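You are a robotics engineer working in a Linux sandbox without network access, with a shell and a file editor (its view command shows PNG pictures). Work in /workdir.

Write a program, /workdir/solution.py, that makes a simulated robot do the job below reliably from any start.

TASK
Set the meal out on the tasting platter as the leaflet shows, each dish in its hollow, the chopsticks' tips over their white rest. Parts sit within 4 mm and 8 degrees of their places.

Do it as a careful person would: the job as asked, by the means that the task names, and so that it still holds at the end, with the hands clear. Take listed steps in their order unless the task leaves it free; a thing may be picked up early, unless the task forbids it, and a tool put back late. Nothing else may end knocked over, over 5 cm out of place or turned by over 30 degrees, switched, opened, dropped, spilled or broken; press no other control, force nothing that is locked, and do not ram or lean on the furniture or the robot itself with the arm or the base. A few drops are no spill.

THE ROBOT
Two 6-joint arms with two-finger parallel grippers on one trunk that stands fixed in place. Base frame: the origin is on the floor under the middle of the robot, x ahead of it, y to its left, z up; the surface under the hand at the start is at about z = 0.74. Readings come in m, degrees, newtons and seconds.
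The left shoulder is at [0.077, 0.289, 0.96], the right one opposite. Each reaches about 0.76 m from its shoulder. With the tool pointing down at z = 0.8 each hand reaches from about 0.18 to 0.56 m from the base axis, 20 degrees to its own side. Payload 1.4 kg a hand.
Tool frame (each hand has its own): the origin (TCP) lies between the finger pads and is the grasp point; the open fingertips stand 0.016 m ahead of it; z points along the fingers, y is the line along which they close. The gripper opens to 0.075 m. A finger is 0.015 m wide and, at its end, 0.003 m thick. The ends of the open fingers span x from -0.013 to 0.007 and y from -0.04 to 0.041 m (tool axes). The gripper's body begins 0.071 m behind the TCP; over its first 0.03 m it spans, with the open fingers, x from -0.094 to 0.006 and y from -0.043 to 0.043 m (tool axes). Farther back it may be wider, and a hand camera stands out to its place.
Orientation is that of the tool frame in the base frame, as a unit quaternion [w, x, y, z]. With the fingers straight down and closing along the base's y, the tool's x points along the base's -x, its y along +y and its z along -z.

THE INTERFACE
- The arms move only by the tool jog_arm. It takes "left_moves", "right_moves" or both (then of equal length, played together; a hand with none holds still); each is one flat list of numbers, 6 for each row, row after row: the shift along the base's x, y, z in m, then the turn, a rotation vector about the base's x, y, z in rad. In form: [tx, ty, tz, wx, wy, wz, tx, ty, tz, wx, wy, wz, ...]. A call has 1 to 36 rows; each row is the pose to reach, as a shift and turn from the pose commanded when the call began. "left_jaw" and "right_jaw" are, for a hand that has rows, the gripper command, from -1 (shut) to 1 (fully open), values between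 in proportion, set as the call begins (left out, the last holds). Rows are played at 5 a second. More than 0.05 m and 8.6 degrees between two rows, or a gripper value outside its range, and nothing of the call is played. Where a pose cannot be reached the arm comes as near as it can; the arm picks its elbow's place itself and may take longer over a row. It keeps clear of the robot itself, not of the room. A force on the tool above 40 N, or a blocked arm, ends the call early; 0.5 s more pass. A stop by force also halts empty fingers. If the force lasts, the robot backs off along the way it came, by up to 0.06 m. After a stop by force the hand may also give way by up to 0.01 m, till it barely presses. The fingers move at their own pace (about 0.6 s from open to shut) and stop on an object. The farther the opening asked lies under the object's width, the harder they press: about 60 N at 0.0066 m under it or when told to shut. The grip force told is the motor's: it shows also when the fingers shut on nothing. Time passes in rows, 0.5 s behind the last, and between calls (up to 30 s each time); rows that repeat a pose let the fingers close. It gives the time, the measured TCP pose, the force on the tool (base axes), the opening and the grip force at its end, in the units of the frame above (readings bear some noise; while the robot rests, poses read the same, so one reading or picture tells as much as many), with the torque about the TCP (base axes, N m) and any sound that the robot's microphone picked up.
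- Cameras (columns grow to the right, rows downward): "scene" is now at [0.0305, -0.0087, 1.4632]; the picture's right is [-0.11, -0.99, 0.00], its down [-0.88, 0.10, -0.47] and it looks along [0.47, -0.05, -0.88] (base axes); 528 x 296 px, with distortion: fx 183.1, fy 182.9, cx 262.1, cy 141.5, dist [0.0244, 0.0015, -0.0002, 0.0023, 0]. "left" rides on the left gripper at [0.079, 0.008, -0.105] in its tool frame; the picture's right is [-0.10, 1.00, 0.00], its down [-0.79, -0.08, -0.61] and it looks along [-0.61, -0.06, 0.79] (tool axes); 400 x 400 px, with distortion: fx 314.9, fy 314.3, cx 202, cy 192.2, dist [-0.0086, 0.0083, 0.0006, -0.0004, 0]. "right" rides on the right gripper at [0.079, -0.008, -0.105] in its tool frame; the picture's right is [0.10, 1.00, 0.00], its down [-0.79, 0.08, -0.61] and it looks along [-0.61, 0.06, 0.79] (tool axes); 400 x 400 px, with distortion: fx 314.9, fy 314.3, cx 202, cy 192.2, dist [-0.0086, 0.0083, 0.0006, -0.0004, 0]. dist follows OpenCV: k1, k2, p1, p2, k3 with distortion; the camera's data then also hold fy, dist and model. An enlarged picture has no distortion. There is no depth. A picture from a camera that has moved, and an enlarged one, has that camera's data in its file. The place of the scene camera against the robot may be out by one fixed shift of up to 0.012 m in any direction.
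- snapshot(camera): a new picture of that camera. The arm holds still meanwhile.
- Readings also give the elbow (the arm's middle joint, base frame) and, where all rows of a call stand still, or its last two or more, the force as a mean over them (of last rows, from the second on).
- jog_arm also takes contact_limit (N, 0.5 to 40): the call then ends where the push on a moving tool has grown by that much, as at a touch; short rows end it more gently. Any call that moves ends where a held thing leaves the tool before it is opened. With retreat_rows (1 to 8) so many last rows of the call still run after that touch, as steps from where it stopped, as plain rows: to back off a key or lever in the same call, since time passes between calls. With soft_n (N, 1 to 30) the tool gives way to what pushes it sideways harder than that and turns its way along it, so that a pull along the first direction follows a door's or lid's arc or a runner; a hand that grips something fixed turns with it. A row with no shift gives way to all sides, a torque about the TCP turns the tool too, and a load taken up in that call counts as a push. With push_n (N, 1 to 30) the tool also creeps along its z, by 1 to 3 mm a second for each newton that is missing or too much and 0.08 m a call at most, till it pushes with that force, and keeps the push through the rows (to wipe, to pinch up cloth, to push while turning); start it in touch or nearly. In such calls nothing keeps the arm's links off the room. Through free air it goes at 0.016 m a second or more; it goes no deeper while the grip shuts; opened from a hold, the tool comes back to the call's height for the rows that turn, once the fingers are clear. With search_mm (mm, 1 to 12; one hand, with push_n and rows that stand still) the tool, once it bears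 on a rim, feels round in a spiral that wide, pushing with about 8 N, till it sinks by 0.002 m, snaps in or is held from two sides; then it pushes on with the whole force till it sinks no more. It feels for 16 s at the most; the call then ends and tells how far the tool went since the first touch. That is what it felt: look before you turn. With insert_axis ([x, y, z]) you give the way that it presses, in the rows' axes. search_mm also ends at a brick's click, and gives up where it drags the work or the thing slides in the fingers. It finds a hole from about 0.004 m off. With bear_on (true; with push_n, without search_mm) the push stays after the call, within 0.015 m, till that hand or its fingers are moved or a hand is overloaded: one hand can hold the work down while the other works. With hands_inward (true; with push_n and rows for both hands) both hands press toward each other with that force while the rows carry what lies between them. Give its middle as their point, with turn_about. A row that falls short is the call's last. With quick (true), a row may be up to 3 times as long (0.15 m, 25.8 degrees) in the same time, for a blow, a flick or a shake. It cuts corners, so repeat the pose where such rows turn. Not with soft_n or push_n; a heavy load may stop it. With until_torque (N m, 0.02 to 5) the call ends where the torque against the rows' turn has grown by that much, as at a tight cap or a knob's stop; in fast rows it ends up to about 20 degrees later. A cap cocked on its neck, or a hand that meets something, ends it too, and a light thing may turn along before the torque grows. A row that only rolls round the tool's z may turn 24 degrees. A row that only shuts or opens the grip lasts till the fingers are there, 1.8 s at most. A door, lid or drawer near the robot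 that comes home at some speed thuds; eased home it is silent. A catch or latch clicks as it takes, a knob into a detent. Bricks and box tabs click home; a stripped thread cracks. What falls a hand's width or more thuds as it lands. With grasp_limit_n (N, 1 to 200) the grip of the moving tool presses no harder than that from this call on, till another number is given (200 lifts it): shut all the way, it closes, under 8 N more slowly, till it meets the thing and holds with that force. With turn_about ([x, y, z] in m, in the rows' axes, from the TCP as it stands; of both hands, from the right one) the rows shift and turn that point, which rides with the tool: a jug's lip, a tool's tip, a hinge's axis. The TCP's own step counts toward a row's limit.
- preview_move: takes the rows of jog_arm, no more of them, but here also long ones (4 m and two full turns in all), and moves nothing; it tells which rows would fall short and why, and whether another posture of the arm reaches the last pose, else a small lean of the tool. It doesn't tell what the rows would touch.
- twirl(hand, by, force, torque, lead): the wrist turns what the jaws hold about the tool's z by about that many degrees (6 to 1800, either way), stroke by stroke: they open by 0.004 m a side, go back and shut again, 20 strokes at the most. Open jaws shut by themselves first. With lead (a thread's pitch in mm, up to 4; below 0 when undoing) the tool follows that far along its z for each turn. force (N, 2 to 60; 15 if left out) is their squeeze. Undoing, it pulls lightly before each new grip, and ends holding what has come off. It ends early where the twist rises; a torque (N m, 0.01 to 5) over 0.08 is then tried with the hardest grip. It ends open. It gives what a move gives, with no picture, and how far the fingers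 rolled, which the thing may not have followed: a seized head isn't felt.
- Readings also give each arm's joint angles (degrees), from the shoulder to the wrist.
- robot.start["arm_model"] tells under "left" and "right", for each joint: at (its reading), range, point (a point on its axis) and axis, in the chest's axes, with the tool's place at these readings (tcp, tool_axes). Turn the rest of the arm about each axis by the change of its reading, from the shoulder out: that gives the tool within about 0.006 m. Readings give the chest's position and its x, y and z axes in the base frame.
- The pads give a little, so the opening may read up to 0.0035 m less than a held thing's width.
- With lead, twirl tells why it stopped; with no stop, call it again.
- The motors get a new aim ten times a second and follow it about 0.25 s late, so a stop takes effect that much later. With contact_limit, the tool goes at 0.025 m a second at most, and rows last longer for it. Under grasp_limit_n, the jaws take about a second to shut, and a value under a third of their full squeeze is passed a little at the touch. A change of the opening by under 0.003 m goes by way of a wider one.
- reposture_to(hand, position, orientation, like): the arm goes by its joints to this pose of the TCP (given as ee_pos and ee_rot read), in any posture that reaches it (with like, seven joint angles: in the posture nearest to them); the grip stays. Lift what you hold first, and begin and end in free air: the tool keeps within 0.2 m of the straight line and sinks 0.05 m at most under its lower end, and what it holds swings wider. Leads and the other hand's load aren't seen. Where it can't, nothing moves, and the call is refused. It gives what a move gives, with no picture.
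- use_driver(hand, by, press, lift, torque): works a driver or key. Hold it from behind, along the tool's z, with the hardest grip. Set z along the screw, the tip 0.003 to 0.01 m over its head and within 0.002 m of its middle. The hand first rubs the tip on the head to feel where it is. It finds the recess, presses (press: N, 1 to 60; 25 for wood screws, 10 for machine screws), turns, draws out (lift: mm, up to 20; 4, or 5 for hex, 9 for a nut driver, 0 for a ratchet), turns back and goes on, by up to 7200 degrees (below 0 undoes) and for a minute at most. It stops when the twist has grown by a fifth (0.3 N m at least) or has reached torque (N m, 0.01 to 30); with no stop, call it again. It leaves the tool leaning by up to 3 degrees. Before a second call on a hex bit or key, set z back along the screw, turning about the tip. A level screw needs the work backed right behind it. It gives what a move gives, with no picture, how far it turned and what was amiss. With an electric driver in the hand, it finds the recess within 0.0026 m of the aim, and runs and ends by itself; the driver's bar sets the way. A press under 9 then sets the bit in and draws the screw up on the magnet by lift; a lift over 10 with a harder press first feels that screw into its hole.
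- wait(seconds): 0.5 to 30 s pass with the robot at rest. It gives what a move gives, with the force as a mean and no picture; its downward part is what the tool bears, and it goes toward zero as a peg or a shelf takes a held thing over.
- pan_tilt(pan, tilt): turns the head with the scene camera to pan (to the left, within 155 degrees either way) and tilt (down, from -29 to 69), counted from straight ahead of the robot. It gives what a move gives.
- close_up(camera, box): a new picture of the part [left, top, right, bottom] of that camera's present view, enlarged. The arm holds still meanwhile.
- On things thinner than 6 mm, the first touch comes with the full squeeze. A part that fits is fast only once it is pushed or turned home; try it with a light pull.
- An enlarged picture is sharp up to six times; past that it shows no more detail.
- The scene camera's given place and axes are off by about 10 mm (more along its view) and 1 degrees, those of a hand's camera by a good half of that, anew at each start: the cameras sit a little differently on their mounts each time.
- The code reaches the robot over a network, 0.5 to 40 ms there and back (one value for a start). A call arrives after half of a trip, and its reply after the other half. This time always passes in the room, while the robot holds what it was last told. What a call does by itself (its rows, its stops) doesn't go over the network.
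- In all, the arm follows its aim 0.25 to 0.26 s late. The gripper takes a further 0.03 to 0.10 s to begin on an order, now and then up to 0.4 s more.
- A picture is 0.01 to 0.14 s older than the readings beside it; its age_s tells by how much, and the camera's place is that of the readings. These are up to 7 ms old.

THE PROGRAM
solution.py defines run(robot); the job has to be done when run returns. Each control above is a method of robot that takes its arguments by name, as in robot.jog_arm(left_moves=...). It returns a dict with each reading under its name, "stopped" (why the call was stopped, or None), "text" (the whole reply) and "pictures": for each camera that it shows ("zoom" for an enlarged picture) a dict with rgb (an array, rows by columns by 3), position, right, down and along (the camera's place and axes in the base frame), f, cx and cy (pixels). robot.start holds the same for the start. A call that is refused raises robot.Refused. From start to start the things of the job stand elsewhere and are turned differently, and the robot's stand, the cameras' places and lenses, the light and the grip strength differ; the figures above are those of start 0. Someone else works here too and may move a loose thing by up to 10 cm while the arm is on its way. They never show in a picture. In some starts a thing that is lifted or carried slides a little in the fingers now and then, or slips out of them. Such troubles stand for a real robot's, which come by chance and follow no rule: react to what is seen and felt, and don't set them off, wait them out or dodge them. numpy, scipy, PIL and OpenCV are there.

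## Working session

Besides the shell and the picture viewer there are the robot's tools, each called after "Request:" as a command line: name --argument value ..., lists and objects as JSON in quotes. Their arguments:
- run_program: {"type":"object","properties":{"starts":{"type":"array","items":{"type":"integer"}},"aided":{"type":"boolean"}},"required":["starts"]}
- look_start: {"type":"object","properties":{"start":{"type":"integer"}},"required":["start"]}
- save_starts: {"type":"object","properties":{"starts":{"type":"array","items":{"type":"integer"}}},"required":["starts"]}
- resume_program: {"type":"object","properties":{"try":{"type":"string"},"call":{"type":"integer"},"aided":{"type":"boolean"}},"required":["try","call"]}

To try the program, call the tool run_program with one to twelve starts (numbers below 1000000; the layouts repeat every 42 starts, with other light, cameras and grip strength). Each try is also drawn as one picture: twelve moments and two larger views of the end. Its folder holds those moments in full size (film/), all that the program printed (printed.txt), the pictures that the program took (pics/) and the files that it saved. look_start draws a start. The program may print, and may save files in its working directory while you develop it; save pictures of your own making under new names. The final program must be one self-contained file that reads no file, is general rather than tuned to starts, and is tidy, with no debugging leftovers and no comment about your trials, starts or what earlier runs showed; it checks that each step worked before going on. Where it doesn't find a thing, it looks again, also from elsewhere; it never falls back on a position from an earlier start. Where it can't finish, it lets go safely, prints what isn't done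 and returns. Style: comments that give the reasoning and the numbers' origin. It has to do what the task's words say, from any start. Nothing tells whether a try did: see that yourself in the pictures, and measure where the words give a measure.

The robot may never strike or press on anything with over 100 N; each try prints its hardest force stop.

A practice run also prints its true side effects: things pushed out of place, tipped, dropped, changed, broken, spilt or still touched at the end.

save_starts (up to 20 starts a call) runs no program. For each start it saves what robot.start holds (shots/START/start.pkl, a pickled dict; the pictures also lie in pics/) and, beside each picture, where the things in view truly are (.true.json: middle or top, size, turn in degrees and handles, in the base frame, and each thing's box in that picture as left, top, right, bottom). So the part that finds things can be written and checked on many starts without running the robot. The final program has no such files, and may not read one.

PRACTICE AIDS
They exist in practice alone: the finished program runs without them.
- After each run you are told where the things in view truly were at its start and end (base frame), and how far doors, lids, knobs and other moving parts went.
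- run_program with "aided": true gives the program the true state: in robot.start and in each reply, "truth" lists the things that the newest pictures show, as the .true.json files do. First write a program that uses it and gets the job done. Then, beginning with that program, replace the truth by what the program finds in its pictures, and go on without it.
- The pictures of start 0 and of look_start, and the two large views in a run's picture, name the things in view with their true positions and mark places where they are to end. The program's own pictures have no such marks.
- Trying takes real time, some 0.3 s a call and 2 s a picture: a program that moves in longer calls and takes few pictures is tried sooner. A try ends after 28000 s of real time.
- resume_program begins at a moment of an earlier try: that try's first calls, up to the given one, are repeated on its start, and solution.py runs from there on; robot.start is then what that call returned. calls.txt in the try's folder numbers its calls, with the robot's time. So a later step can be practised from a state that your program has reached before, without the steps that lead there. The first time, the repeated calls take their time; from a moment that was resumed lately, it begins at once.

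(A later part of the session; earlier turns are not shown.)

```bash
cd /workdir; cat src/75_planner*
```

```text
# ---------------------------------------------------------------- planning

def hand_points():
    """Points on the hand's surface in the tool frame, and how far each moves with the opening."""
    z = np.array([16, 10, 3, -5, -14, -26, -40, -55, -70]) * MM
    x0, x1, thick = (np.interp(-z, -FINGER[:, 0], column) for column in FINGER[:, 1:].T)
    finger = np.array([(x, y, z[i]) for i in range(len(z)) for x in np.linspace(x0[i], x1[i], 3 + i // 3)
                       for y in ((0, thick[i]) if i < 4 else (thick[i],))])
    # The tips close over 8 mm. What lay on that way, such as a tray's rim, would be taken along.
    finger = np.r_[finger, [(x, -8 * MM, z[i]) for i in (0, 1) for x in (x0[i], x1[i])]]
    body = np.array([*product((-0.094, -0.06, -0.025, 0.008), (-0.05, 0, 0.05), (-0.07, -0.1))])
    wrist = np.concatenate([0.042 * ring(6) + (-TCP_OFFSET, 0, z) for z in (-0.14, -0.19, -0.25)])
    # The camera is a cube of 22 mm behind its lens, on a stalk; it sits 8 mm off to either side.
    camera = np.concatenate([apply(camera_mount(side), box_corners(0.011, 0.011, -0.026, -0.004)) for side in SIDE])
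    stalk = np.array([(x, 0, -0.11) for x in (0.03, 0.055)])
    rigid = np.concatenate([body, wrist, camera, stalk])
    points = np.concatenate([finger, finger * (1, -1, 1), rigid])
    return points, np.outer(np.repeat((0.5, -0.5, 0), (len(finger), len(finger), len(rigid))), (0, 1, 0))


HAND_POINTS, HAND_SPREAD = hand_points()
LIFT = 0.045                              # the hand comes and goes upright over this height
RELAY_COST = 2.5                          # of setting a thing down on the way; an easy hold costs under 1


def hand_at(poses, opening):
    return apply(poses, HAND_POINTS + HAND_SPREAD * np.asarray(opening)[..., None, None])


# The robot keeps its gripper, fingertips and hand camera out of a zone round the plate that carries
# the arms, and away from the shoulders. The measures are from preview_move.
PLATE = block(shift(), 0.15, 0.42, 0.88)
OWN_BODY = [block(shift(), 0.172, 0.47, 0.90),
            *(block(shift(*shoulder(side)), 0.075, 0.075, 1.055, 0.075) for side in SIDE)]
GUARDED = np.array([*product((-0.087, -0.043, 0.001), (-0.056, 0, 0.056), (-0.048, -0.07)),
                    (0, -0.02, FINGERTIP), (0, 0.02, FINGERTIP), (0.083, -0.015, -0.136), (0.083, 0.015, -0.136)])


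def body_room(side, q):
    return clearance(apply(forward(side, q), GUARDED), OWN_BODY)


def stand_off(grasp):
    """From here the hand camera shows the whole thing ahead of the fingertips."""
    return raised(grasp @ shift(z=-0.05), 0.02)


def wanting(room, ample):
    return np.clip(1 - room / ample, 0, 1) ** 2


def opening_for(kind, hold, taking):
    """Wide enough to go over a thing whose place is known to some millimetres, or to let it go."""
    spare = 0.016 if taking and kind is not STICK else 0.012 if taking else 0.009
    return np.minimum(kind.width(hold) + spare, FULL_OPENING)


class Planner:
    """Rates tool poses by reach and by room, and chooses arms and holds."""

    def __init__(self, calibration, world):
        self.cal, self.world = calibration, world
        self.failures = []                # arms and tool poses with which a try went wrong

    def rate(self, side, poses, openings, blocks):
        """The cost of working at each pose; infinite where it is out of reach or there is no room."""
        shape, poses = poses.shape[:-2], poses.reshape(-1, 4, 4)
        openings = np.broadcast_to(openings, shape).ravel()
        q = self.cal.joints(side, np.array([poses, raised(poses, LIFT)]))
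        margin = joint_margin(q).min(0)
        costs, ok = np.full(len(poses), np.inf), margin > 0
        if ok.any():
            poses, q = poses[ok], q[:, ok]
            room, own = clearance(hand_at(poses, openings[ok]), blocks), body_room(side, q).min(0)
            eye = raised(poses, 0.015) @ camera_mount(side)
            view = clearance(np.linspace(eye[:, :3, 3], poses[:, :3, 3], 24, axis=1), [PLATE])
            # Where nothing else is left, the tapered fingers may brush past a neighbour.
            cost = (3 * wanting(room, 9 * MM) + 30 * wanting(room + 2 * MM, 3.5 * MM) + 3 * wanting(own, 0.02)
                    + 1.5 * wanting(margin[ok], 14 * DEG) + 4 * wanting(view, 0.015)
                    + 0.1 * (q[0, :, 5] / (60 * DEG)) ** 2)
            for pose in (pose for there, pose in self.failures if there == side):
                apart = poses - pose
                cost += 3 * (np.linalg.norm(apart[:, :3, 3], axis=1) < 0.03) * wanting(
                    np.linalg.norm(apart[:, :3, :3], axis=(1, 2)) / np.sqrt(2), 60 * DEG)
            costs[ok] = np.where((room > -1.5 * MM) & (own > 0), cost, np.inf)
        return costs.reshape(shape)

    def picks(self, side, thing, pose):
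        """For each of the kind's holds, the best way to take the thing at this pose: costs and holds."""
        kind = thing.kind
        ways, way_costs = kind.pick_ways
        holds = ways @ kind.holds[:, None]
        costs = self.rate(side, pose @ holds, opening_for(kind, holds, True), self.world.blocks(thing))
        costs += way_costs + kind.hold_costs[:, None]
        best = np.arange(len(holds)), costs.argmin(1)
        return costs[best], holds[best]

    def puts(self, side, thing, holds, goal, any_yaw=False, near=None):
        """For each hold, the best way to put the thing down at the goal: costs and its poses."""
        kind = thing.kind
        ways, way_costs = kind.put_ways
        if any_yaw and not kind.round:
            ways, way_costs = turn("z", np.arange(24) * 15 * DEG), np.zeros(24)
        poses = goal @ ways @ holds[:, None]
        costs = self.rate(side, poses, opening_for(kind, holds, False)[:, None], self.world.blocks(thing))
        # The flatter the camera looks over the platter, the less well it measures.
        costs += way_costs + (0 if any_yaw else 1) * ((np.pi - tilt_of(poses)) / (30 * DEG)) ** 2
        if near is not None:
            costs += np.linalg.norm((poses - near)[..., :3, :3], axis=(-2, -1))
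        return costs.min(1), goal @ ways[costs.argmin(1)]

    def direct(self, thing, pose, goal, sides=tuple(SIDE)):
        """The cheapest way to bring a thing from a pose to its goal with one hold: cost, arm, hold."""
        best = (np.inf, None, None)
        for side in sides:
            costs, holds = self.picks(side, thing, pose)
            ok = np.isfinite(costs)
            if ok.any():
                costs[ok] += self.puts(side, thing, holds[ok], goal)[0]
                if costs.min() < best[0]:
                    best = (costs.min(), side, holds[costs.argmin()])
        return best

    def relay(self, side, thing, hold, goal, spots):
        """A spot to set a held thing down from where it can be taken anew: cost and its pose there."""
        best, tried = (np.inf, None), 0
        for spot in spots:
            cost, pose = (value[0] for value in self.puts(side, thing, hold[None], spot, any_yaw=True))
            if np.isfinite(cost) and not self.world.crowded(thing, pose):
                cost += self.direct(thing, pose, goal)[0]
                best, tried = min(best, (cost, pose), key=lambda option: option[0]), tried + 1
                if best[0] < 1.5 or tried == 12:
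                    break
        return best

    def choose(self, thing, goal):
        """The arm and hold to take a thing with: straight to its goal, or else by way of a relay."""
        best = self.direct(thing, thing.pose, goal)
        if best[0] > RELAY_COST + 1:
            spots = self.world.spots(goal)
            for side in SIDE:
                costs, holds = self.picks(side, thing, thing.pose)
                for i in np.argsort(costs)[:2]:
                    if costs[i] + RELAY_COST < best[0]:
                        cost = costs[i] + RELAY_COST + self.relay(side, thing, holds[i], goal, spots)[0]
                        best = min(best, (cost, side, holds[i]), key=lambda option: option[0])
        return best


class World:
    """What stands on the table."""

    def __init__(self, calibration):
        self.cal, self.things, self.fixtures = calibration, [], []
        self.free_spots = np.zeros((0, 3))

    def blocks(self, but=None):
        platter = self.cal.platter()
        blocks = [block(platter, 2, 2, TABLE), block(platter, *PLATTER_HALF, TABLE + PLATTER_TOP),
                  block(platter @ shift(WOODEN_REST_X, REST_ROW), 0.008, 0.026, TABLE + WOODEN_REST_TOP)]
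        return blocks + self.fixtures + [thing.block for thing in self.things if thing is not but]

    def missing(self, kind):
        return sum(there is kind for there, _ in PLACES) - sum(thing.kind is kind for thing in self.things)

    def complete(self):
        return len(self.things) == len(PLACES)

    def add(self, thing):
        if self.missing(thing.kind) and not self.overlaps(thing):
            self.things.append(thing)

    def overlaps(self, thing):
        """Whether a thing's middle would lie within another. A chopstick may lie across things."""
        return any(covers(other.pose, (other.kind.half_x + 0.004, other.kind.half_y + 0.004), thing.middle)
                   for other in self.things if (other.kind is STICK) == (thing.kind is STICK))

    def crowded(self, thing, pose):
        hull = apply(pose, thing.kind.hull)
        return clearance(hull + (0, 0, 0.012), self.blocks(thing)) < 0.011

    def spots(self, goal):
        """Level places to set a thing down for a while, those nearest to a handy one first."""
        flats = np.array([(x, REST_ROW + 1.5 * MM, PLATTER_TOP) for x in (-0.145, -0.115, -0.085, 0.015, 0.125, 0.145)])
        spots = np.concatenate([apply(self.cal.platter(), flats), self.free_spots])
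        handy = (goal[:3, 3] + (0.35, goal[1, 3], TABLE)) / 2
        return shift(*spots[np.argsort(np.linalg.norm(spots - handy, axis=1))].T)
```

```bash
cd /workdir; cat src/90_job*
```

```text
# ---------------------------------------------------------------- the job

GRIP_FORCE = 12.0                         # ample for 100 g, and gentle on food
# Views of the platter that turn every joint: yaw from the bearing, pitch, lean, distance.
CALIBRATION_VIEWS = [(0, 0, 0, 0.33), (-45, 0, 0, 0.28), (45, 0, 0, 0.28), (0, 25, 0, 0.30),
                     (0, 0, 20, 0.26), (0, 0, -20, 0.26), (-75, 0, 0, 0.24), (75, 0, 0, 0.24), (0, 35, 0, 0.2)]
# Views of the table on an arm's own side: x, y, and yaw from the bearing. The first look along the robot's front.
SEARCH_VIEWS = [(0.25, 0.05, -70), (0.27, 0.3, -100), (0.4, 0.45, 0), (0.45, 0.2, 0), (0.65, 0.35, 0), (0.6, 0.05, 0)]
# The task allows 4 mm and 8 degrees. A part that has just been put down is set right unless it is
# well within that; one that has been passed is touched again only if it has come to the limit.
WELL_IN, FAIRLY_IN, JUST_IN = (2.5 * MM, 5 * DEG), (3.2 * MM, 6.5 * DEG), (3.8 * MM, 7.5 * DEG)
TRIES, TROUBLES = 8, 25                   # the most tries for each part, and mishaps in all


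def parked(side):
    """Out of the scene camera's way and the other arm's; on the left, short of the wall."""
    bearing = {"left": 42, "right": -65}[side] * DEG
    return shift(*shoulder(side)) @ turn("z", bearing) @ shift(0.21, 0, 0.045) @ pointing(0, 8 * DEG)


def nearest_turn(kind, pose):
    return kind.turns[np.abs(wrap(yaw_of(kind.turns) - yaw_of(pose))).argmin()]


def skew_of(kind, hold):
    return wrap(np.arctan2(hold[1, 1], hold[0, 1]), np.pi / 2) * (not kind.round)


def squared(kind, hold, excess=0.0):
    """The hold after the pads have centred the thing and turned a flat side toward them. Friction may
    jam it first: about 2 degrees stay for each millimetre by which the opening exceeds its width."""
    skew, jam = skew_of(kind, hold), max(excess, 0) / MM * 2 * DEG
    hold = turn("z", np.clip(skew, -jam, jam) - skew) @ hold
    if kind is STICK:
        middle = shift(*kind.middle[:3])
        hold = middle @ turn("x", -wrap(np.arctan2(hold[2, 1], hold[1, 1]), np.pi / 2)) @ inv(middle) @ hold
    closing = unit(hold[:3, 1] * (1, 1, 0))
    return shift(*-closing * (closing @ (hold @ (*PAD_MIDDLE, 1))[:3])) @ hold


class Part:
    """One of the leaflet's parts: its kind, its place on the platter, and how work on it stands."""

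    def __init__(self, kind, place):
        self.kind, self.place = kind, place
        self.tries, self.placings, self.passed = 0, 0, False

    def limits(self):
        return JUST_IN if self.passed or self.placings > 3 else FAIRLY_IN if self.placings > 1 else WELL_IN


class Job:
    def __init__(self, robot):
        self.cal = Calibration()
        self.arms = {side: Arm(robot, side, self.cal) for side in SIDE}
        self.eyes = Eyes(robot, self.cal, self.arms)
        self.world = World(self.cal)
        self.planner = Planner(self.cal, self.world)
        self.sight = Sight(self.eyes, self.world)
        self.steps = [[Part(*part) for part in step] for step in STEPS]
        self.hold = None                  # the tool's pose on the thing, while one is held
        self.first_hold = None            # the same when it was taken, or had last slid
        self.gripped = 0.0                # the opening when it was taken
        self.searches = 0

    # ------------------------------------------------ getting about

    def travel(self, arm, pose, thing=None):
        """Up as far as the things on the way call for, round the shoulder, and down to the pose."""
        points = HAND_POINTS + HAND_SPREAD * arm.opening
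        if thing:
            points = np.r_[points, apply(inv(self.hold), thing.kind.hull)]
        blocks, here = self.world.blocks(thing), arm.pose
        enough = (4 if np.linalg.norm(arm.miss(pose)[:2]) < 0.03 else 12) * MM
        best = (-np.inf,)
        for z in np.arange(min(here[2, 3], pose[2, 3]), 1.01, 0.01):
            start, end = (arm.reached(raised(T, max(z - T[2, 3], 0))) for T in (here, pose))
            for inward in (0, 0.04, -0.04, 0.08, -0.08):
                way = arc(arm.side, start, end, inward)
                own = body_room(arm.side, arm.joints(way))
                # The way need not keep farther from the robot's body than its ends do.
                room = min(clearance(apply(arm.reached(way), points), blocks).min(),
                           enough + min(own.min() - min(own[0], own[-1], 0.01), 0) / 3)
                if room > best[0] + 0.5 * MM:
                    best = room, start, end, inward
            if best[0] > enough - MM:
                break
        room, start, end, inward = best
        if room < 0:
            raise Trouble(f"the {arm.side} hand has no free way")
        if start[2, 3] > here[2, 3] + 2 * MM:
            arm.line(start)
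        arm.swing(end, 0.13 if thing else 0.2, inward)
        if end[2, 3] > pose[2, 3] + 2 * MM:
            arm.line(pose, 0.06)

    def park(self, *sides):
        for side in sides:
            arm = self.arms[side]
            if np.linalg.norm(arm.miss(parked(side))) > 0.05:
                self.travel(arm, parked(side))

    def use(self, side):
        self.park(*(other for other in SIDE if other != side))
        return self.arms[side]

    def view(self, side, point, yaw, pitch=0, lean=0, distance=0.3):
        """Aim a hand's camera at a point as asked, or else in the most like way that there is room for."""
        bearing = bearing_of(side, point)
        for nearer, steeper, share in [(0, 0, 1), (0.04, 0, 1), (0.04, 10, 1), (0.07, 10, 1), (0.07, 20, 1),
                                       (0.07, 20, 0.7), (0.1, 25, 0.7), (0.1, 30, 0.4)]:
            axes = pointing(bearing + share * yaw * DEG, (pitch + steeper) * DEG, lean * DEG)
            pose = viewing(side, point - nearer * turn("z", bearing)[:3, 0], distance, axes)
            pose[2, 3] = max(pose[2, 3], TABLE + 0.11)
            q = self.cal.joints(side, pose)
            if (joint_margin(q) > 0 and body_room(side, q) > 0.005
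                    and clearance(hand_at(pose, FULL_OPENING), self.world.blocks()) > 0.025):
                self.travel(self.use(side), pose)
                return True
        return False

    # ------------------------------------------------ finding out how things stand

    def calibrate(self, side):
        seen = 0
        for view in CALIBRATION_VIEWS * 2:
            if seen < len(CALIBRATION_VIEWS) - 2 and self.view(
                    side, self.cal.platter()[:3, 3] + (0, 0.03 * SIDE[side], PLATTER_TOP), *view):
                picture = self.eyes.take(side)
                if seen < 2:
                    self.eyes.balance_on_wood(picture)
                self.eyes.fit_fingertips(picture)
                seen += self.eyes.fit_platter(picture, [thing.hull for thing in self.world.things], hunt=seen < 5).good
        if seen < 3:
            raise Trouble(f"the {side} hand's camera does not make out the platter")
        self.arms[side].calibrated = True

    def survey(self):
        """Find everything with the scene camera, and with the hands' cameras what that one misses."""
        for side, arm in self.arms.items():
            if not arm.calibrated:
                self.park(*SIDE)
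                self.sight.survey()
                self.calibrate(side)
        self.park(*SIDE)
        self.sight.survey()
        if not self.world.complete() and self.searches < 3:
            for (x, y, yaw), side in product(SEARCH_VIEWS, SIDE):
                point = np.array([x, y * SIDE[side], TABLE])
                if not self.world.complete() and self.view(side, point, yaw * SIDE[side]):
                    self.sight.look_round(self.arms[side])
            self.searches += not self.world.complete()

    def offset(self, thing, place):
        """How far a thing is from a place on the platter: the shift of its middle, and the turn."""
        kind = thing.kind
        error = inv(self.cal.platter() @ place) @ thing.pose
        error = error @ inv(nearest_turn(kind, error))
        turned = untwist(error)[3:] * (kind is not STICK, 1, not kind.round)
        return np.array([np.linalg.norm(error @ kind.middle - kind.middle), np.linalg.norm(turned)])

    def sitting(self, part, limits):
        return [thing for thing in self.world.things
                if thing.kind is part.kind and (self.offset(thing, part.place) < limits).all()]

    def next_move(self):
        """The easiest move of the first step that is not done: a thing and its part."""
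        for step in self.steps:
            for part in step:
                part.passed = bool(self.sitting(part, part.limits()))
            # A thing that lies at a place belongs to that place, and has to be set right before all else.
            near = {part: self.sitting(part, (0.012 if part.kind is STICK else 0.022, np.inf)) for part in step}
            free = [thing for thing in self.world.things if not any(thing in things for things in near.values())]
            waiting = [part for part in step if not part.passed and part.tries < TRIES]
            moves = ([(thing, part) for part in waiting for thing in near[part]]
                     or [(thing, part) for part in waiting for thing in free if thing.kind is part.kind])
            if moves:
                return min(moves, key=lambda move: self.planner.direct(
                    move[0], move[0].pose, self.cal.platter() @ move[1].place)[0])
            if waiting:
                waiting[0].tries += 3
                raise Trouble(f"a {waiting[0].kind.name} is not to be seen")
            if step[0].kind is REST and not near[step[0]]:
                break                     # the chopsticks would have nothing to lie on
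        return None

    # ------------------------------------------------ taking a thing

    def take(self, arm, thing, hold):
        kind = thing.kind
        opening = opening_for(kind, hold, True)
        # The scene camera measures against the platter, so it is best for what lies on it.
        sigma = 1 * MM if self.sight.on_platter(thing.pose) and kind is not STICK else 5 * MM
        arm.jaw(opening, rows=2)
        self.travel(arm, stand_off(thing.pose @ hold))
        self.sight.locate(thing, arm, sigma)
        self.travel(arm, raised(thing.pose @ hold, kind.rise))
        self.sight.locate(thing, arm, min(sigma, 2 * MM))
        grasp = thing.pose @ hold
        if np.linalg.norm(arm.miss(grasp)[:2]) > 3 * MM:
            arm.line(raised(grasp, kind.rise), 0.04)
        if np.linalg.norm(arm.miss(grasp)[:2]) > 5 * MM:
            raise Trouble(f"the hand does not get over the {kind.name}")
        arm.line(raised(grasp, 5 * MM), 0.04)
        for _ in range(3):
            arm.line(grasp, 0.02)
            if abs(arm.miss(grasp)[2]) < 2.2 * MM:
                break
        if np.linalg.norm(arm.miss(grasp)) > 6 * MM:
            raise Trouble(f"the fingers do not get down beside the {kind.name}")
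        arm.jaw(0, rows=7, grasp_limit_n=GRIP_FORCE)
        hold = inv(thing.pose) @ arm.pose
        excess = arm.opening - (kind.width(squared(kind, hold)) if kind is REST else 2 * min(kind.halves))
        leeway = 3.5 * MM if kind is STICK else 6 * MM
        if not -leeway < excess < leeway + 4 * MM * (abs(skew_of(kind, hold)) > 9 * DEG):
            arm.jaw(opening)
            raise Trouble(f"the fingers did not close on the {kind.name}")
        self.hold = self.first_hold = squared(kind, hold, excess)
        self.gripped = arm.opening
        arm.line(raised(arm.pose, 0.02), 0.04)
        self.check_hold(arm, thing)

    def holding(self, arm):
        return self.hold is not None and arm.opening > self.gripped * 0.6

    def check_hold(self, arm, thing):
        if not self.holding(arm):
            raise Trouble(f"the {thing.kind.name} has slipped out")
        self.hold, slid = self.sight.in_hand(thing, arm, self.first_hold)
        if slid:
            self.first_hold = self.hold

    # ------------------------------------------------ putting it down

    def put(self, arm, thing, place):
        """Set the held thing down. The place is given on the platter, whose pose each picture corrects."""
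        def target(near):
            cost, pose = self.planner.puts(arm.side, thing, self.hold[None], self.cal.platter() @ place, near=near)
            if not np.isfinite(cost[0]):
                raise Trouble(f"the {thing.kind.name} cannot be put down as it is held")
            return pose[0] @ self.hold

        def miss():
            return (arm.pose @ inv(self.hold) - goal @ inv(self.hold))[:3, 3]

        goal = target(None)
        self.travel(arm, raised(goal, 0.015), thing)
        for last in (False, False, False, True):
            self.check_hold(arm, thing)
            if self.sight.astray and self.sight.on_platter(self.cal.platter() @ place):
                raise Trouble("the platter is not where it was")
            goal = target(arm.pose)
            arm.line(raised(goal, 0.007), 0.02)
            if np.linalg.norm(miss()[:2]) < (6 if last else 1.8) * MM:
                # The soft arm is aimed a little under the floor, so that the thing surely stands.
                arm.line(raised(goal, -0.0015), 0.015, learn=False)
                if miss()[2] > 1.0 * MM:
                    arm.line(raised(goal, -0.003), 0.015, learn=False)
                if last or np.linalg.norm(miss()[:2]) < 2.2 * MM and miss()[2] < 2.0 * MM:
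                    return self.let_go(arm, thing)
            arm.line(raised(goal, 0.015), 0.04)
        raise Trouble(f"the hand does not get the {thing.kind.name} to its place")

    def let_go(self, arm, thing):
        thing.pose, self.hold = arm.pose @ inv(self.hold), None
        arm.jaw(min(arm.opening + 0.011, FULL_OPENING))
        arm.line(raised(arm.pose, thing.kind.rise + 0.012), 0.04)

    def back_off(self, arm, thing, origin):
        """After a trouble: what is still held goes back to where it came from, and the hand rises."""
        self.planner.failures.append((arm.side, arm.pose))
        if self.holding(arm):
            # Meanwhile, fingers that have lost the thing have the time to shut.
            with suppress(Trouble):
                arm.line(raised(arm.pose, 0.015), 0.02)
        if self.holding(arm):
            try:
                return self.put(arm, thing, inv(self.cal.platter()) @ origin)
            except Trouble:
                self.lay_down(arm, thing)
        self.hold = None
        arm.line(raised(arm.pose, LIFT), 0.04)

    def lay_down(self, arm, thing):
        """The last resort: straight down onto whatever is under it."""
        for _ in range(12):
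            gap = clearance(apply(arm.pose @ inv(self.hold), thing.kind.hull), self.world.blocks(thing))
            if gap > 2 * MM and self.holding(arm):
                with suppress(Trouble):
                    arm.line(raised(arm.pose, -gap), 0.03, learn=False)
        if self.holding(arm):
            arm.jaw(min(arm.opening + 0.011, FULL_OPENING))

    def move(self, thing, part):
        """Bring a thing to its place, or to where it can be taken better."""
        part.tries, thing.touched = part.tries + 1, True
        goal, origin = self.cal.platter() @ part.place, thing.pose
        cost, side, hold = self.planner.choose(thing, goal)
        if not np.isfinite(cost):
            self.sight.let_downs.append((thing.kind, thing.middle))
            raise Trouble(f"the {thing.kind.name} is out of reach")
        arm = self.use(side)
        try:
            self.take(arm, thing, hold)
            direct = self.planner.puts(side, thing, self.hold[None], goal)[0][0]
            # Taken well askew, a thing shifts between the pads by up to 10 mm, so it is better taken anew.
            direct += 3 * RELAY_COST * (abs(skew_of(thing.kind, hold)) > 22 * DEG)
            detour, spot = np.inf, None
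            if direct > RELAY_COST + 0.5:
                detour, spot = self.planner.relay(side, thing, self.hold, goal, self.world.spots(goal))
            relayed = detour + RELAY_COST < direct
            self.put(arm, thing, inv(self.cal.platter()) @ spot if relayed else part.place)
            part.placings += not relayed
        except Trouble:
            self.back_off(arm, thing, origin)
            raise

    def work(self):
        """Look, move one thing, and look again, till nothing is left to move."""
        if self.eyes.head is None:
            for side, arm in self.arms.items():
                arm.swing(parked(side))
            self.eyes.aim_head()
        while True:
            self.survey()
            move = self.next_move()
            if move is None:
                return
            self.move(*move)

    def run(self):
        for _ in range(TROUBLES):
            try:
                self.work()
                break
            except Trouble as trouble:
                print("Looking again:", trouble)
        with suppress(Trouble):
            self.park(*SIDE)
        undone = [part.kind.name for step in self.steps for part in step if not self.sitting(part, (4 * MM, 8 * DEG))]
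        print("Not done: " + ", ".join(undone) if undone else "The meal is set out.")


def run(robot):
    Job(robot).run()
```

```bash
cd /workdir; ls runs/031_start41; wc -l runs/031_start41/calls.txt; sed -n 95,260p runs/031_start41/calls.txt | cut -c1-220
```

```text
calls.txt
film
film.png
pics
printed.txt
solution.py
617 runs/031_start41/calls.txt
95 171.6 s jog_arm
96 173.4 s jog_arm
97 173.4 s snapshot
98 176.4 s jog_arm
99 182.6 s jog_arm
100 184.3 s jog_arm
101 184.3 s snapshot
102 186.7 s jog_arm
103 188.8 s jog_arm
104 190.2 s jog_arm
105 192.5 s jog_arm
106 199.5 s jog_arm
107 199.5 s close_up
108 199.9 s snapshot
109 200.2 s close_up
110 200.5 s close_up
111 200.7 s close_up
112 200.8 s close_up
113 201.1 s close_up
114 201.3 s close_up
115 213.5 s jog_arm
116 217.1 s jog_arm
117 217.1 s snapshot
118 218.6 s jog_arm
119 218.7 s snapshot
120 220.5 s jog_arm
121 221.7 s jog_arm
122 223.6 s jog_arm
123 225.4 s jog_arm
124 225.4 s snapshot
125 226.9 s jog_arm
126 230.2 s jog_arm
127 230.3 s snapshot
128 232.3 s jog_arm
129 233.8 s jog_arm
130 233.9 s snapshot
131 236.1 s jog_arm
132 237.8 s jog_arm
133 239.1 s jog_arm
134 241.3 s jog_arm
135 246.1 s jog_arm
136 246.1 s close_up
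137 246.5 s snapshot
138 246.8 s close_up
139 247.1 s close_up
140 247.3 s close_up
141 247.4 s close_up
142 247.7 s close_up
143 247.9 s close_up
144 263.2 s jog_arm
145 268.6 s jog_arm
146 268.6 s snapshot
147 271.6 s jog_arm
148 277.0 s jog_arm
149 277.0 s close_up
150 277.4 s snapshot
151 277.7 s close_up
152 277.9 s close_up
153 278.2 s close_up
154 278.4 s close_up
155 278.6 s close_up
156 278.8 s close_up
157 294.5 s jog_arm
158 299.9 s jog_arm
159 299.9 s snapshot
160 302.5 s jog_arm
161 303.3 s jog_arm
162 308.7 s jog_arm
163 308.7 s close_up
164 309.2 s snapshot
165 309.4 s close_up
166 309.7 s close_up
167 310.0 s close_up
168 310.2 s close_up
169 310.4 s close_up
170 310.6 s close_up
171 326.3 s jog_arm
172 331.9 s jog_arm
173 331.9 s snapshot
174 333.4 s jog_arm
175 335.1 s jog_arm
176 335.2 s snapshot
177 337.1 s jog_arm
178 339.4 s jog_arm
179 344.8 s jog_arm
180 344.8 s close_up
181 345.2 s snapshot
182 345.5 s close_up
183 345.7 s close_up
184 345.9 s close_up
185 346.2 s close_up
186 346.3 s close_up
187 346.6 s close_up
188 360.8 s jog_arm
189 366.2 s jog_arm
190 366.2 s snapshot
191 369.1 s jog_arm
192 369.8 s jog_arm
193 375.2 s jog_arm
194 375.2 s close_up
195 375.6 s snapshot
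196 375.8 s close_up
197 376.1 s close_up
198 376.3 s close_up
199 376.5 s close_up
200 376.7 s close_up
201 376.9 s close_up
202 393.0 s jog_arm
203 398.6 s jog_arm
204 398.6 s snapshot
205 401.4 s jog_arm
206 406.8 s jog_arm
207 406.9 s close_up
208 407.3 s snapshot
209 407.6 s close_up
210 407.9 s close_up
211 408.1 s close_up
212 408.3 s close_up
213 408.5 s close_up
214 408.8 s close_up
215 427.0 s jog_arm
216 427.0 s snapshot
217 440.2 s jog_arm
218 442.6 s jog_arm
219 442.6 s snapshot
220 445.2 s jog_arm
221 451.0 s jog_arm
222 451.1 s close_up
223 451.5 s snapshot
224 451.8 s close_up
225 452.0 s close_up
226 452.2 s close_up
227 452.5 s close_up
228 452.7 s close_up
229 452.9 s close_up
230 471.6 s jog_arm
231 471.7 s snapshot
232 479.9 s jog_arm
233 487.5 s jog_arm
234 487.5 s snapshot
235 496.6 s jog_arm
236 502.6 s jog_arm
237 502.6 s snapshot
238 509.9 s jog_arm
239 516.6 s jog_arm
240 516.7 s snapshot
241 524.9 s jog_arm
242 527.1 s jog_arm
243 527.1 s snapshot
244 530.5 s jog_arm
245 533.3 s jog_arm
246 533.3 s snapshot
247 537.4 s jog_arm
248 540.5 s jog_arm
249 540.6 s snapshot
250 549.2 s jog_arm
251 551.4 s jog_arm
252 551.4 s snapshot
253 552.8 s jog_arm
254 552.9 s snapshot
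255 555.4 s jog_arm
256 558.1 s jog_arm
257 558.2 s close_up
258 558.5 s snapshot
259 558.7 s close_up
260 559.0 s close_up
```

```bash
cd /workdir; cat src/50_arm*; cat src/40_cal*
```

```text
# ---------------------------------------------------------------- moving an arm

FULL_OPENING = 0.075
FINGERTIP = 0.016                         # ahead of the TCP
# A finger in slices from its tip back: z, its x from and to, and its thickness (from the hand
# camera's pictures).
FINGER = np.array([(16, -6, 5.5, 2.5), (0, -21, 7, 5), (-12, -32, 7, 8), (-52, -64, 8, 25), (-70, -76, 8, 25)]) * MM


def finger_slices(sign, opening, slices):
    return np.array([(x, sign * (opening / 2 + y), z) for z, x0, x1, thick in slices
                     for x in (x0, x1) for y in (0, thick)])


class Arm:
    # Friction holds a joint until the command leads it by this much (from the readings' lag).
    BAND = np.array([0.26, 0.83, 0.5, 0.36, 0.3, 0.33]) * DEG
    PLAY_WIDTH = np.array([0.2, 0.1, 0.1, 0.1, 0.12, 0.1]) * DEG

    def __init__(self, robot, side, calibration):
        self.robot, self.side, self.cal = robot, side, calibration
        self.read(robot.start)
        self.aim = forward(side, self.q)  # the pose last commanded, from which rows count
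        self.band = self.BAND.copy()
        self.droop = np.zeros(6)          # the lead at the middle of the band
        self.calibrated = False
        self.slack = np.zeros(6)          # where each joint is within its play, -1 to 1

    def read(self, reply):
        w, x, y, z = reply[self.side + "_ee_rot"]
        pose = shift(*reply[self.side + "_ee_pos"])
        pose[:3, :3] = Rotation.from_quat([x, y, z, w]).as_matrix()
        self.q = inverse(self.side, pose)
        self.opening = reply[self.side + "_opening"]

    @property
    def pose(self):
        return self.cal.tool(self.side, self.q, self.slack)

    def play(self, aims, **options):
        """Send these rows. If the arm fell short of the last aim, the aim is first led back."""
        gap = untwist(inv(self.aim) @ aims[0])
        n = int(max(np.linalg.norm(gap[:3]) / 0.045, np.linalg.norm(gap[3:]) / (8 * DEG))) + 1
        aims = np.concatenate([self.aim @ twist(np.outer(np.arange(n) / n, gap)), aims])[1:]
        stopped = None
        for part in np.array_split(aims, int(np.ceil(len(aims) / 36))):
            stopped = stopped or self.send(part, **options)
        return stopped

    def send(self, aims, **options):
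        rows = np.c_[aims[:, :3, 3] - self.aim[:3, 3],
                     Rotation.from_matrix(aims[:, :3, :3] @ self.aim[:3, :3].T).as_rotvec()]
        try:
            reply = self.robot.jog_arm(**{self.side + "_moves": rows.ravel().tolist()}, **options)
        except self.robot.Refused as refusal:
            raise Trouble(f"a move was refused: {refusal}")
        self.read(reply)
        self.aim = forward(self.side, self.q) if reply["stopped"] else aims[-1]
        return reply["stopped"]

    def follow(self, path, learn=True, **options):
        """Play a path of joint angles, one a row. Each joint is led by its friction band, so that
        all start together and end on the path; a joint with next to no way to go is left alone."""
        trail = np.array([self.q, *path])
        steps = np.diff(trail, axis=0)
        busy = np.ptp(trail, axis=0) > 0.1 * DEG
        heading, headings = np.sign(steps.sum(0)) * busy, []
        for step in steps:
            heading = np.where(busy & (np.abs(step) > 0.02 * DEG), np.sign(step), heading)
            headings.append(heading)
        aims = forward(self.side, path + self.droop + self.band * headings)
        stopped = self.play(np.concatenate([aims, aims[-1:]]), **options)
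        miss = path[-1] - self.q
        for step in steps:
            self.slack = np.clip(self.slack + (step - miss / len(steps)) / self.PLAY_WIDTH, -1, 1)
        self.cal.moved(self.side, np.linalg.norm(self.q - trail[0]))
        if stopped:
            raise Trouble(f"the {self.side} arm was stopped: {stopped}")
        if learn and np.abs(miss).max() < 2 * DEG:
            miss = np.clip(miss, -0.6 * DEG, 0.6 * DEG) * (np.abs(steps[-4:].sum(0)) > 0.3 * DEG)
            self.droop += 0.35 * miss
            self.band += 0.06 * miss * heading

    def run(self, way, speed, **options):
        """Go along a finely spaced way of joint angles at up to speed (m/s), easing in and out."""
        poses = forward(self.side, way)
        steps = untwist(inv(poses[:-1]) @ poses[1:])
        # In rows: five a second, and turns of at most 6 degrees, which leaves room for the lead.
        length = np.maximum(np.linalg.norm(steps[:, :3], axis=1) * 5 / speed,
                            np.linalg.norm(steps[:, 3:], axis=1) / min(6 * DEG, 40 * DEG * speed))
        length = np.r_[0, np.cumsum(length + 1e-9)]
        n = int(np.ceil(length[-1])) + (2 if length[-1] > 1.5 else 0)
        pace = np.minimum(np.minimum(np.arange(1, n + 1), np.arange(n, 0, -1)), 2.5)
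        marks = np.cumsum(pace) / pace.sum() * length[-1]
        self.follow(np.stack([np.interp(marks, length, joint) for joint in way.T], 1), **options)

    def joints(self, poses):
        """The readings that come nearest to these true poses."""
        q = self.cal.joints(self.side, poses, self.slack, 14 * DEG)
        return np.clip(q, JOINT_LOW - DEG, JOINT_HIGH + DEG)

    def reached(self, poses):
        return self.cal.tool(self.side, self.joints(poses), self.slack)

    def trace(self, poses, speed, **options):
        """Take the tool through these true poses, of which the first is the present one."""
        way = self.joints(poses)
        slack = np.clip(self.slack + (way[-1] - way[-4]) * 3 / self.PLAY_WIDTH, -1, 1)
        play = self.cal.part((self.side, "play")) * (slack - self.slack)
        s = np.linspace(0, 1, len(way))[:, None]
        self.run(way + (1 - s) * (self.q - way[0]) + s * play, speed, **options)

    def line(self, pose, speed=0.08, **options):
        start, s = self.pose, np.linspace(0, 1, 20)[:, None]
        self.trace(start @ twist(s * untwist(inv(start) @ pose)), speed, **options)

    def miss(self, pose):
        return self.pose[:3, 3] - pose[:3, 3]

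    def swing(self, pose, speed=0.18, inward=0.0):
        self.trace(arc(self.side, self.pose, pose, inward), speed)

    def jaw(self, opening, rows=4, **options):
        """Work the fingers. The joints are eased to the middle of their bands, so none slips."""
        command = float(np.clip(2 * opening / FULL_OPENING - 1, -1, 1))
        aim = forward(self.side, self.q + self.droop)
        self.play(np.tile(aim, (rows, 1, 1)), **{self.side + "_jaw": command}, **options)

    def fingers(self):
        """The hand as its own camera sees it, as convex bodies in the tool frame."""
        bodies = [finger_slices(sign, self.opening, part) for sign in (-1, 1) for part in (FINGER[:3], FINGER[2:])]
        return bodies + [box_corners(0.05, 0.07, -0.075, -0.061) - (0.042, 0, 0)]


# ---------------------------------------------------------------- calibration

class Calibration:
    """One Kalman filter over all that the readings get wrong, fed by every view of the platter.

    It holds the platter's place, the scene camera's error and, for each arm: the error of
    its base, the joints' zero errors, their sag under the arm's weight, their play, a small rest
    that wanders with the posture, and the error of the camera's mount."""

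    WANDER = np.array([0.06, 0.08, 0.1, 0.12, 0.1, 0.1]) * DEG
    # What one view cannot be trusted beyond, however many edges it has.
    VIEW_FLOOR = spread(0.25 * MM, 0.25 * MM, 0.5 * MM, 0.1 * DEG, 0.1 * DEG, 0.06 * DEG)

    def __init__(self):
        blocks = {"platter": (np.zeros(3), [0.05, 0.05, 10 * DEG]),
                  "scene": (np.zeros(6), [0.014] * 3 + [1.2 * DEG] * 3)}
        for side in SIDE:
            blocks[side, "base"] = ([3 * MM, 0, -6 * MM, 0, -1.1 * DEG, 0], [9 * MM, 3 * MM, 3 * MM] + [0.4 * DEG] * 3)
            blocks[side, "zero"] = (np.array([0, 0.6, -0.7, 0, 0, 0]) * DEG,
                                    np.array([0.3, 0.7, 0.7, 2.5, 1.2, 2.5]) * DEG)
            blocks[side, "sag"] = (np.array([0.3, 0.55, 0.75, 0.85]) * DEG, np.array([0.12, 0.3, 0.2, 0.2]) * DEG)
            blocks[side, "play"] = (np.array([0.19, 0.06, 0.04, 0.05, 0.11, 0.06]) * DEG, np.full(6, 0.04 * DEG))
            blocks[side, "wander"] = (np.zeros(6), self.WANDER)
            blocks[side, "mount"] = (np.zeros(6), [0.006] * 3 + [0.5 * DEG] * 3)
        self.x = np.concatenate([mean for mean, _ in blocks.values()])
        self.P = spread(*np.concatenate([sigma for _, sigma in blocks.values()]))
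        ends = np.cumsum([len(mean) for mean, _ in blocks.values()])
        self.at = {name: slice(end - len(blocks[name][0]), end) for name, end in zip(blocks, ends)}

    def part(self, name, x=None):
        return (self.x if x is None else x)[..., self.at[name]]

    def platter(self, x=None):
        px, py, yaw = np.moveaxis(self.part("platter", x), -1, 0)
        return upright(px, py, TABLE, yaw)

    def joint_error(self, side, q, slack, x=None):
        slope = q[..., 1:4].sum(-1)
        # How far upper arm, forearm and hand stand out from the joints that carry them.
        upper, fore = np.sin(q[..., 1]), np.sin(q[..., 1] + q[..., 2] - ELBOW_CRANK)
        hand = np.sin(slope) * np.cos(q[..., 4])
        load = np.stack([upper + 0.6 * fore + 0.18 * hand, fore + 0.3 * hand, hand,
                         np.cos(slope) * np.sin(q[..., 4])], -1)
        error = (self.part((side, "zero"), x) + self.part((side, "wander"), x)
                 - self.part((side, "play"), x) * slack + 0 * q)
        error[..., 1:5] += self.part((side, "sag"), x) * load
        return error

    def base(self, side, x=None):
        return shift(*shoulder(side)) @ twist(self.part((side, "base"), x)) @ shift(*-shoulder(side))

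    def tool(self, side, q, slack, x=None):
        return self.base(side, x) @ forward(side, q + self.joint_error(side, q, slack, x))

    def mount(self, side, x=None):
        return camera_mount(side) @ twist(self.part((side, "mount"), x))

    def joints(self, side, pose, slack=0.0, least_bend=0.0):
        """The readings at which the tool truly has this pose."""
        true = inverse(side, inv(self.base(side)) @ pose, least_bend)
        return true - self.joint_error(side, true - self.joint_error(side, true, slack), slack)

    def jacobian(self, model, x):
        """How the twist of a pose (or a plain vector) that model(x) gives changes with the state."""
        now, near = model(x), model(x + 1e-6 * np.eye(len(x)))
        return (untwist(inv(now) @ near) if now.ndim == 2 else near - now).T / 1e-6

    def doubt(self, model):
        H = self.jacobian(model, self.x)
        return H @ self.P @ H.T + self.VIEW_FLOOR

    def learn_pose(self, model, pose, covariance):
        """Take in a pose that was fitted with doubt(model) as its prior."""
        x = self.x
        for _ in range(3):
            H = self.jacobian(model, x)
            S = H @ self.P @ H.T + self.VIEW_FLOOR
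            gain = self.P @ H.T @ np.linalg.inv(S)
            x = self.x + gain @ (untwist(inv(model(x)) @ pose) + H @ (x - self.x))
        values, vectors = np.linalg.eigh(S - covariance)
        root = gain @ vectors * np.sqrt(np.maximum(values, 0))
        self.x, self.P = x, self.P - root @ root.T

    def learn_values(self, model, values, noise):
        """Take in measured values, unless they lie over five sigma from what is expected."""
        x = self.x
        for _ in range(3):
            H = self.jacobian(model, x)
            weight = np.linalg.inv(H @ self.P @ H.T + noise ** 2 * np.eye(len(values)))
            surprise = values - model(x) + H @ (x - self.x)
            gain = self.P @ H.T @ weight
            x = self.x + gain @ surprise
        if surprise @ weight @ surprise > 25:
            return False
        self.x, self.P = x, self.P - gain @ H @ self.P
        self.P = (self.P + self.P.T) / 2
        return True

    def forget(self, name, keep, sigmas):
        at = self.at[name]
        self.P[at] *= keep
        self.P[:, at] *= keep
        self.P[at, at] += (1 - keep ** 2) * spread(*sigmas)

    def moved(self, side, travel):
        """After some 15 degrees of joint travel, the wandering part is a new one."""
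        keep = np.exp(-travel / (15 * DEG))
        self.x[self.at[side, "wander"]] *= keep
        self.forget((side, "wander"), keep, self.WANDER)

    def loosen(self, name, sigmas):
        self.P[self.at[name], self.at[name]] += spread(*sigmas)

    def loosen_platter(self, sigma):
        """The platter lies loose, so it may have slid since it was last seen."""
        self.loosen("platter", (sigma, sigma, sigma / 0.2))

    def put_platter(self, pose, sigma):
        self.x[self.at["platter"]] = pose[0, 3], pose[1, 3], yaw_of(pose)
        self.forget("platter", 0.0, [sigma, sigma, sigma / 0.2])
```

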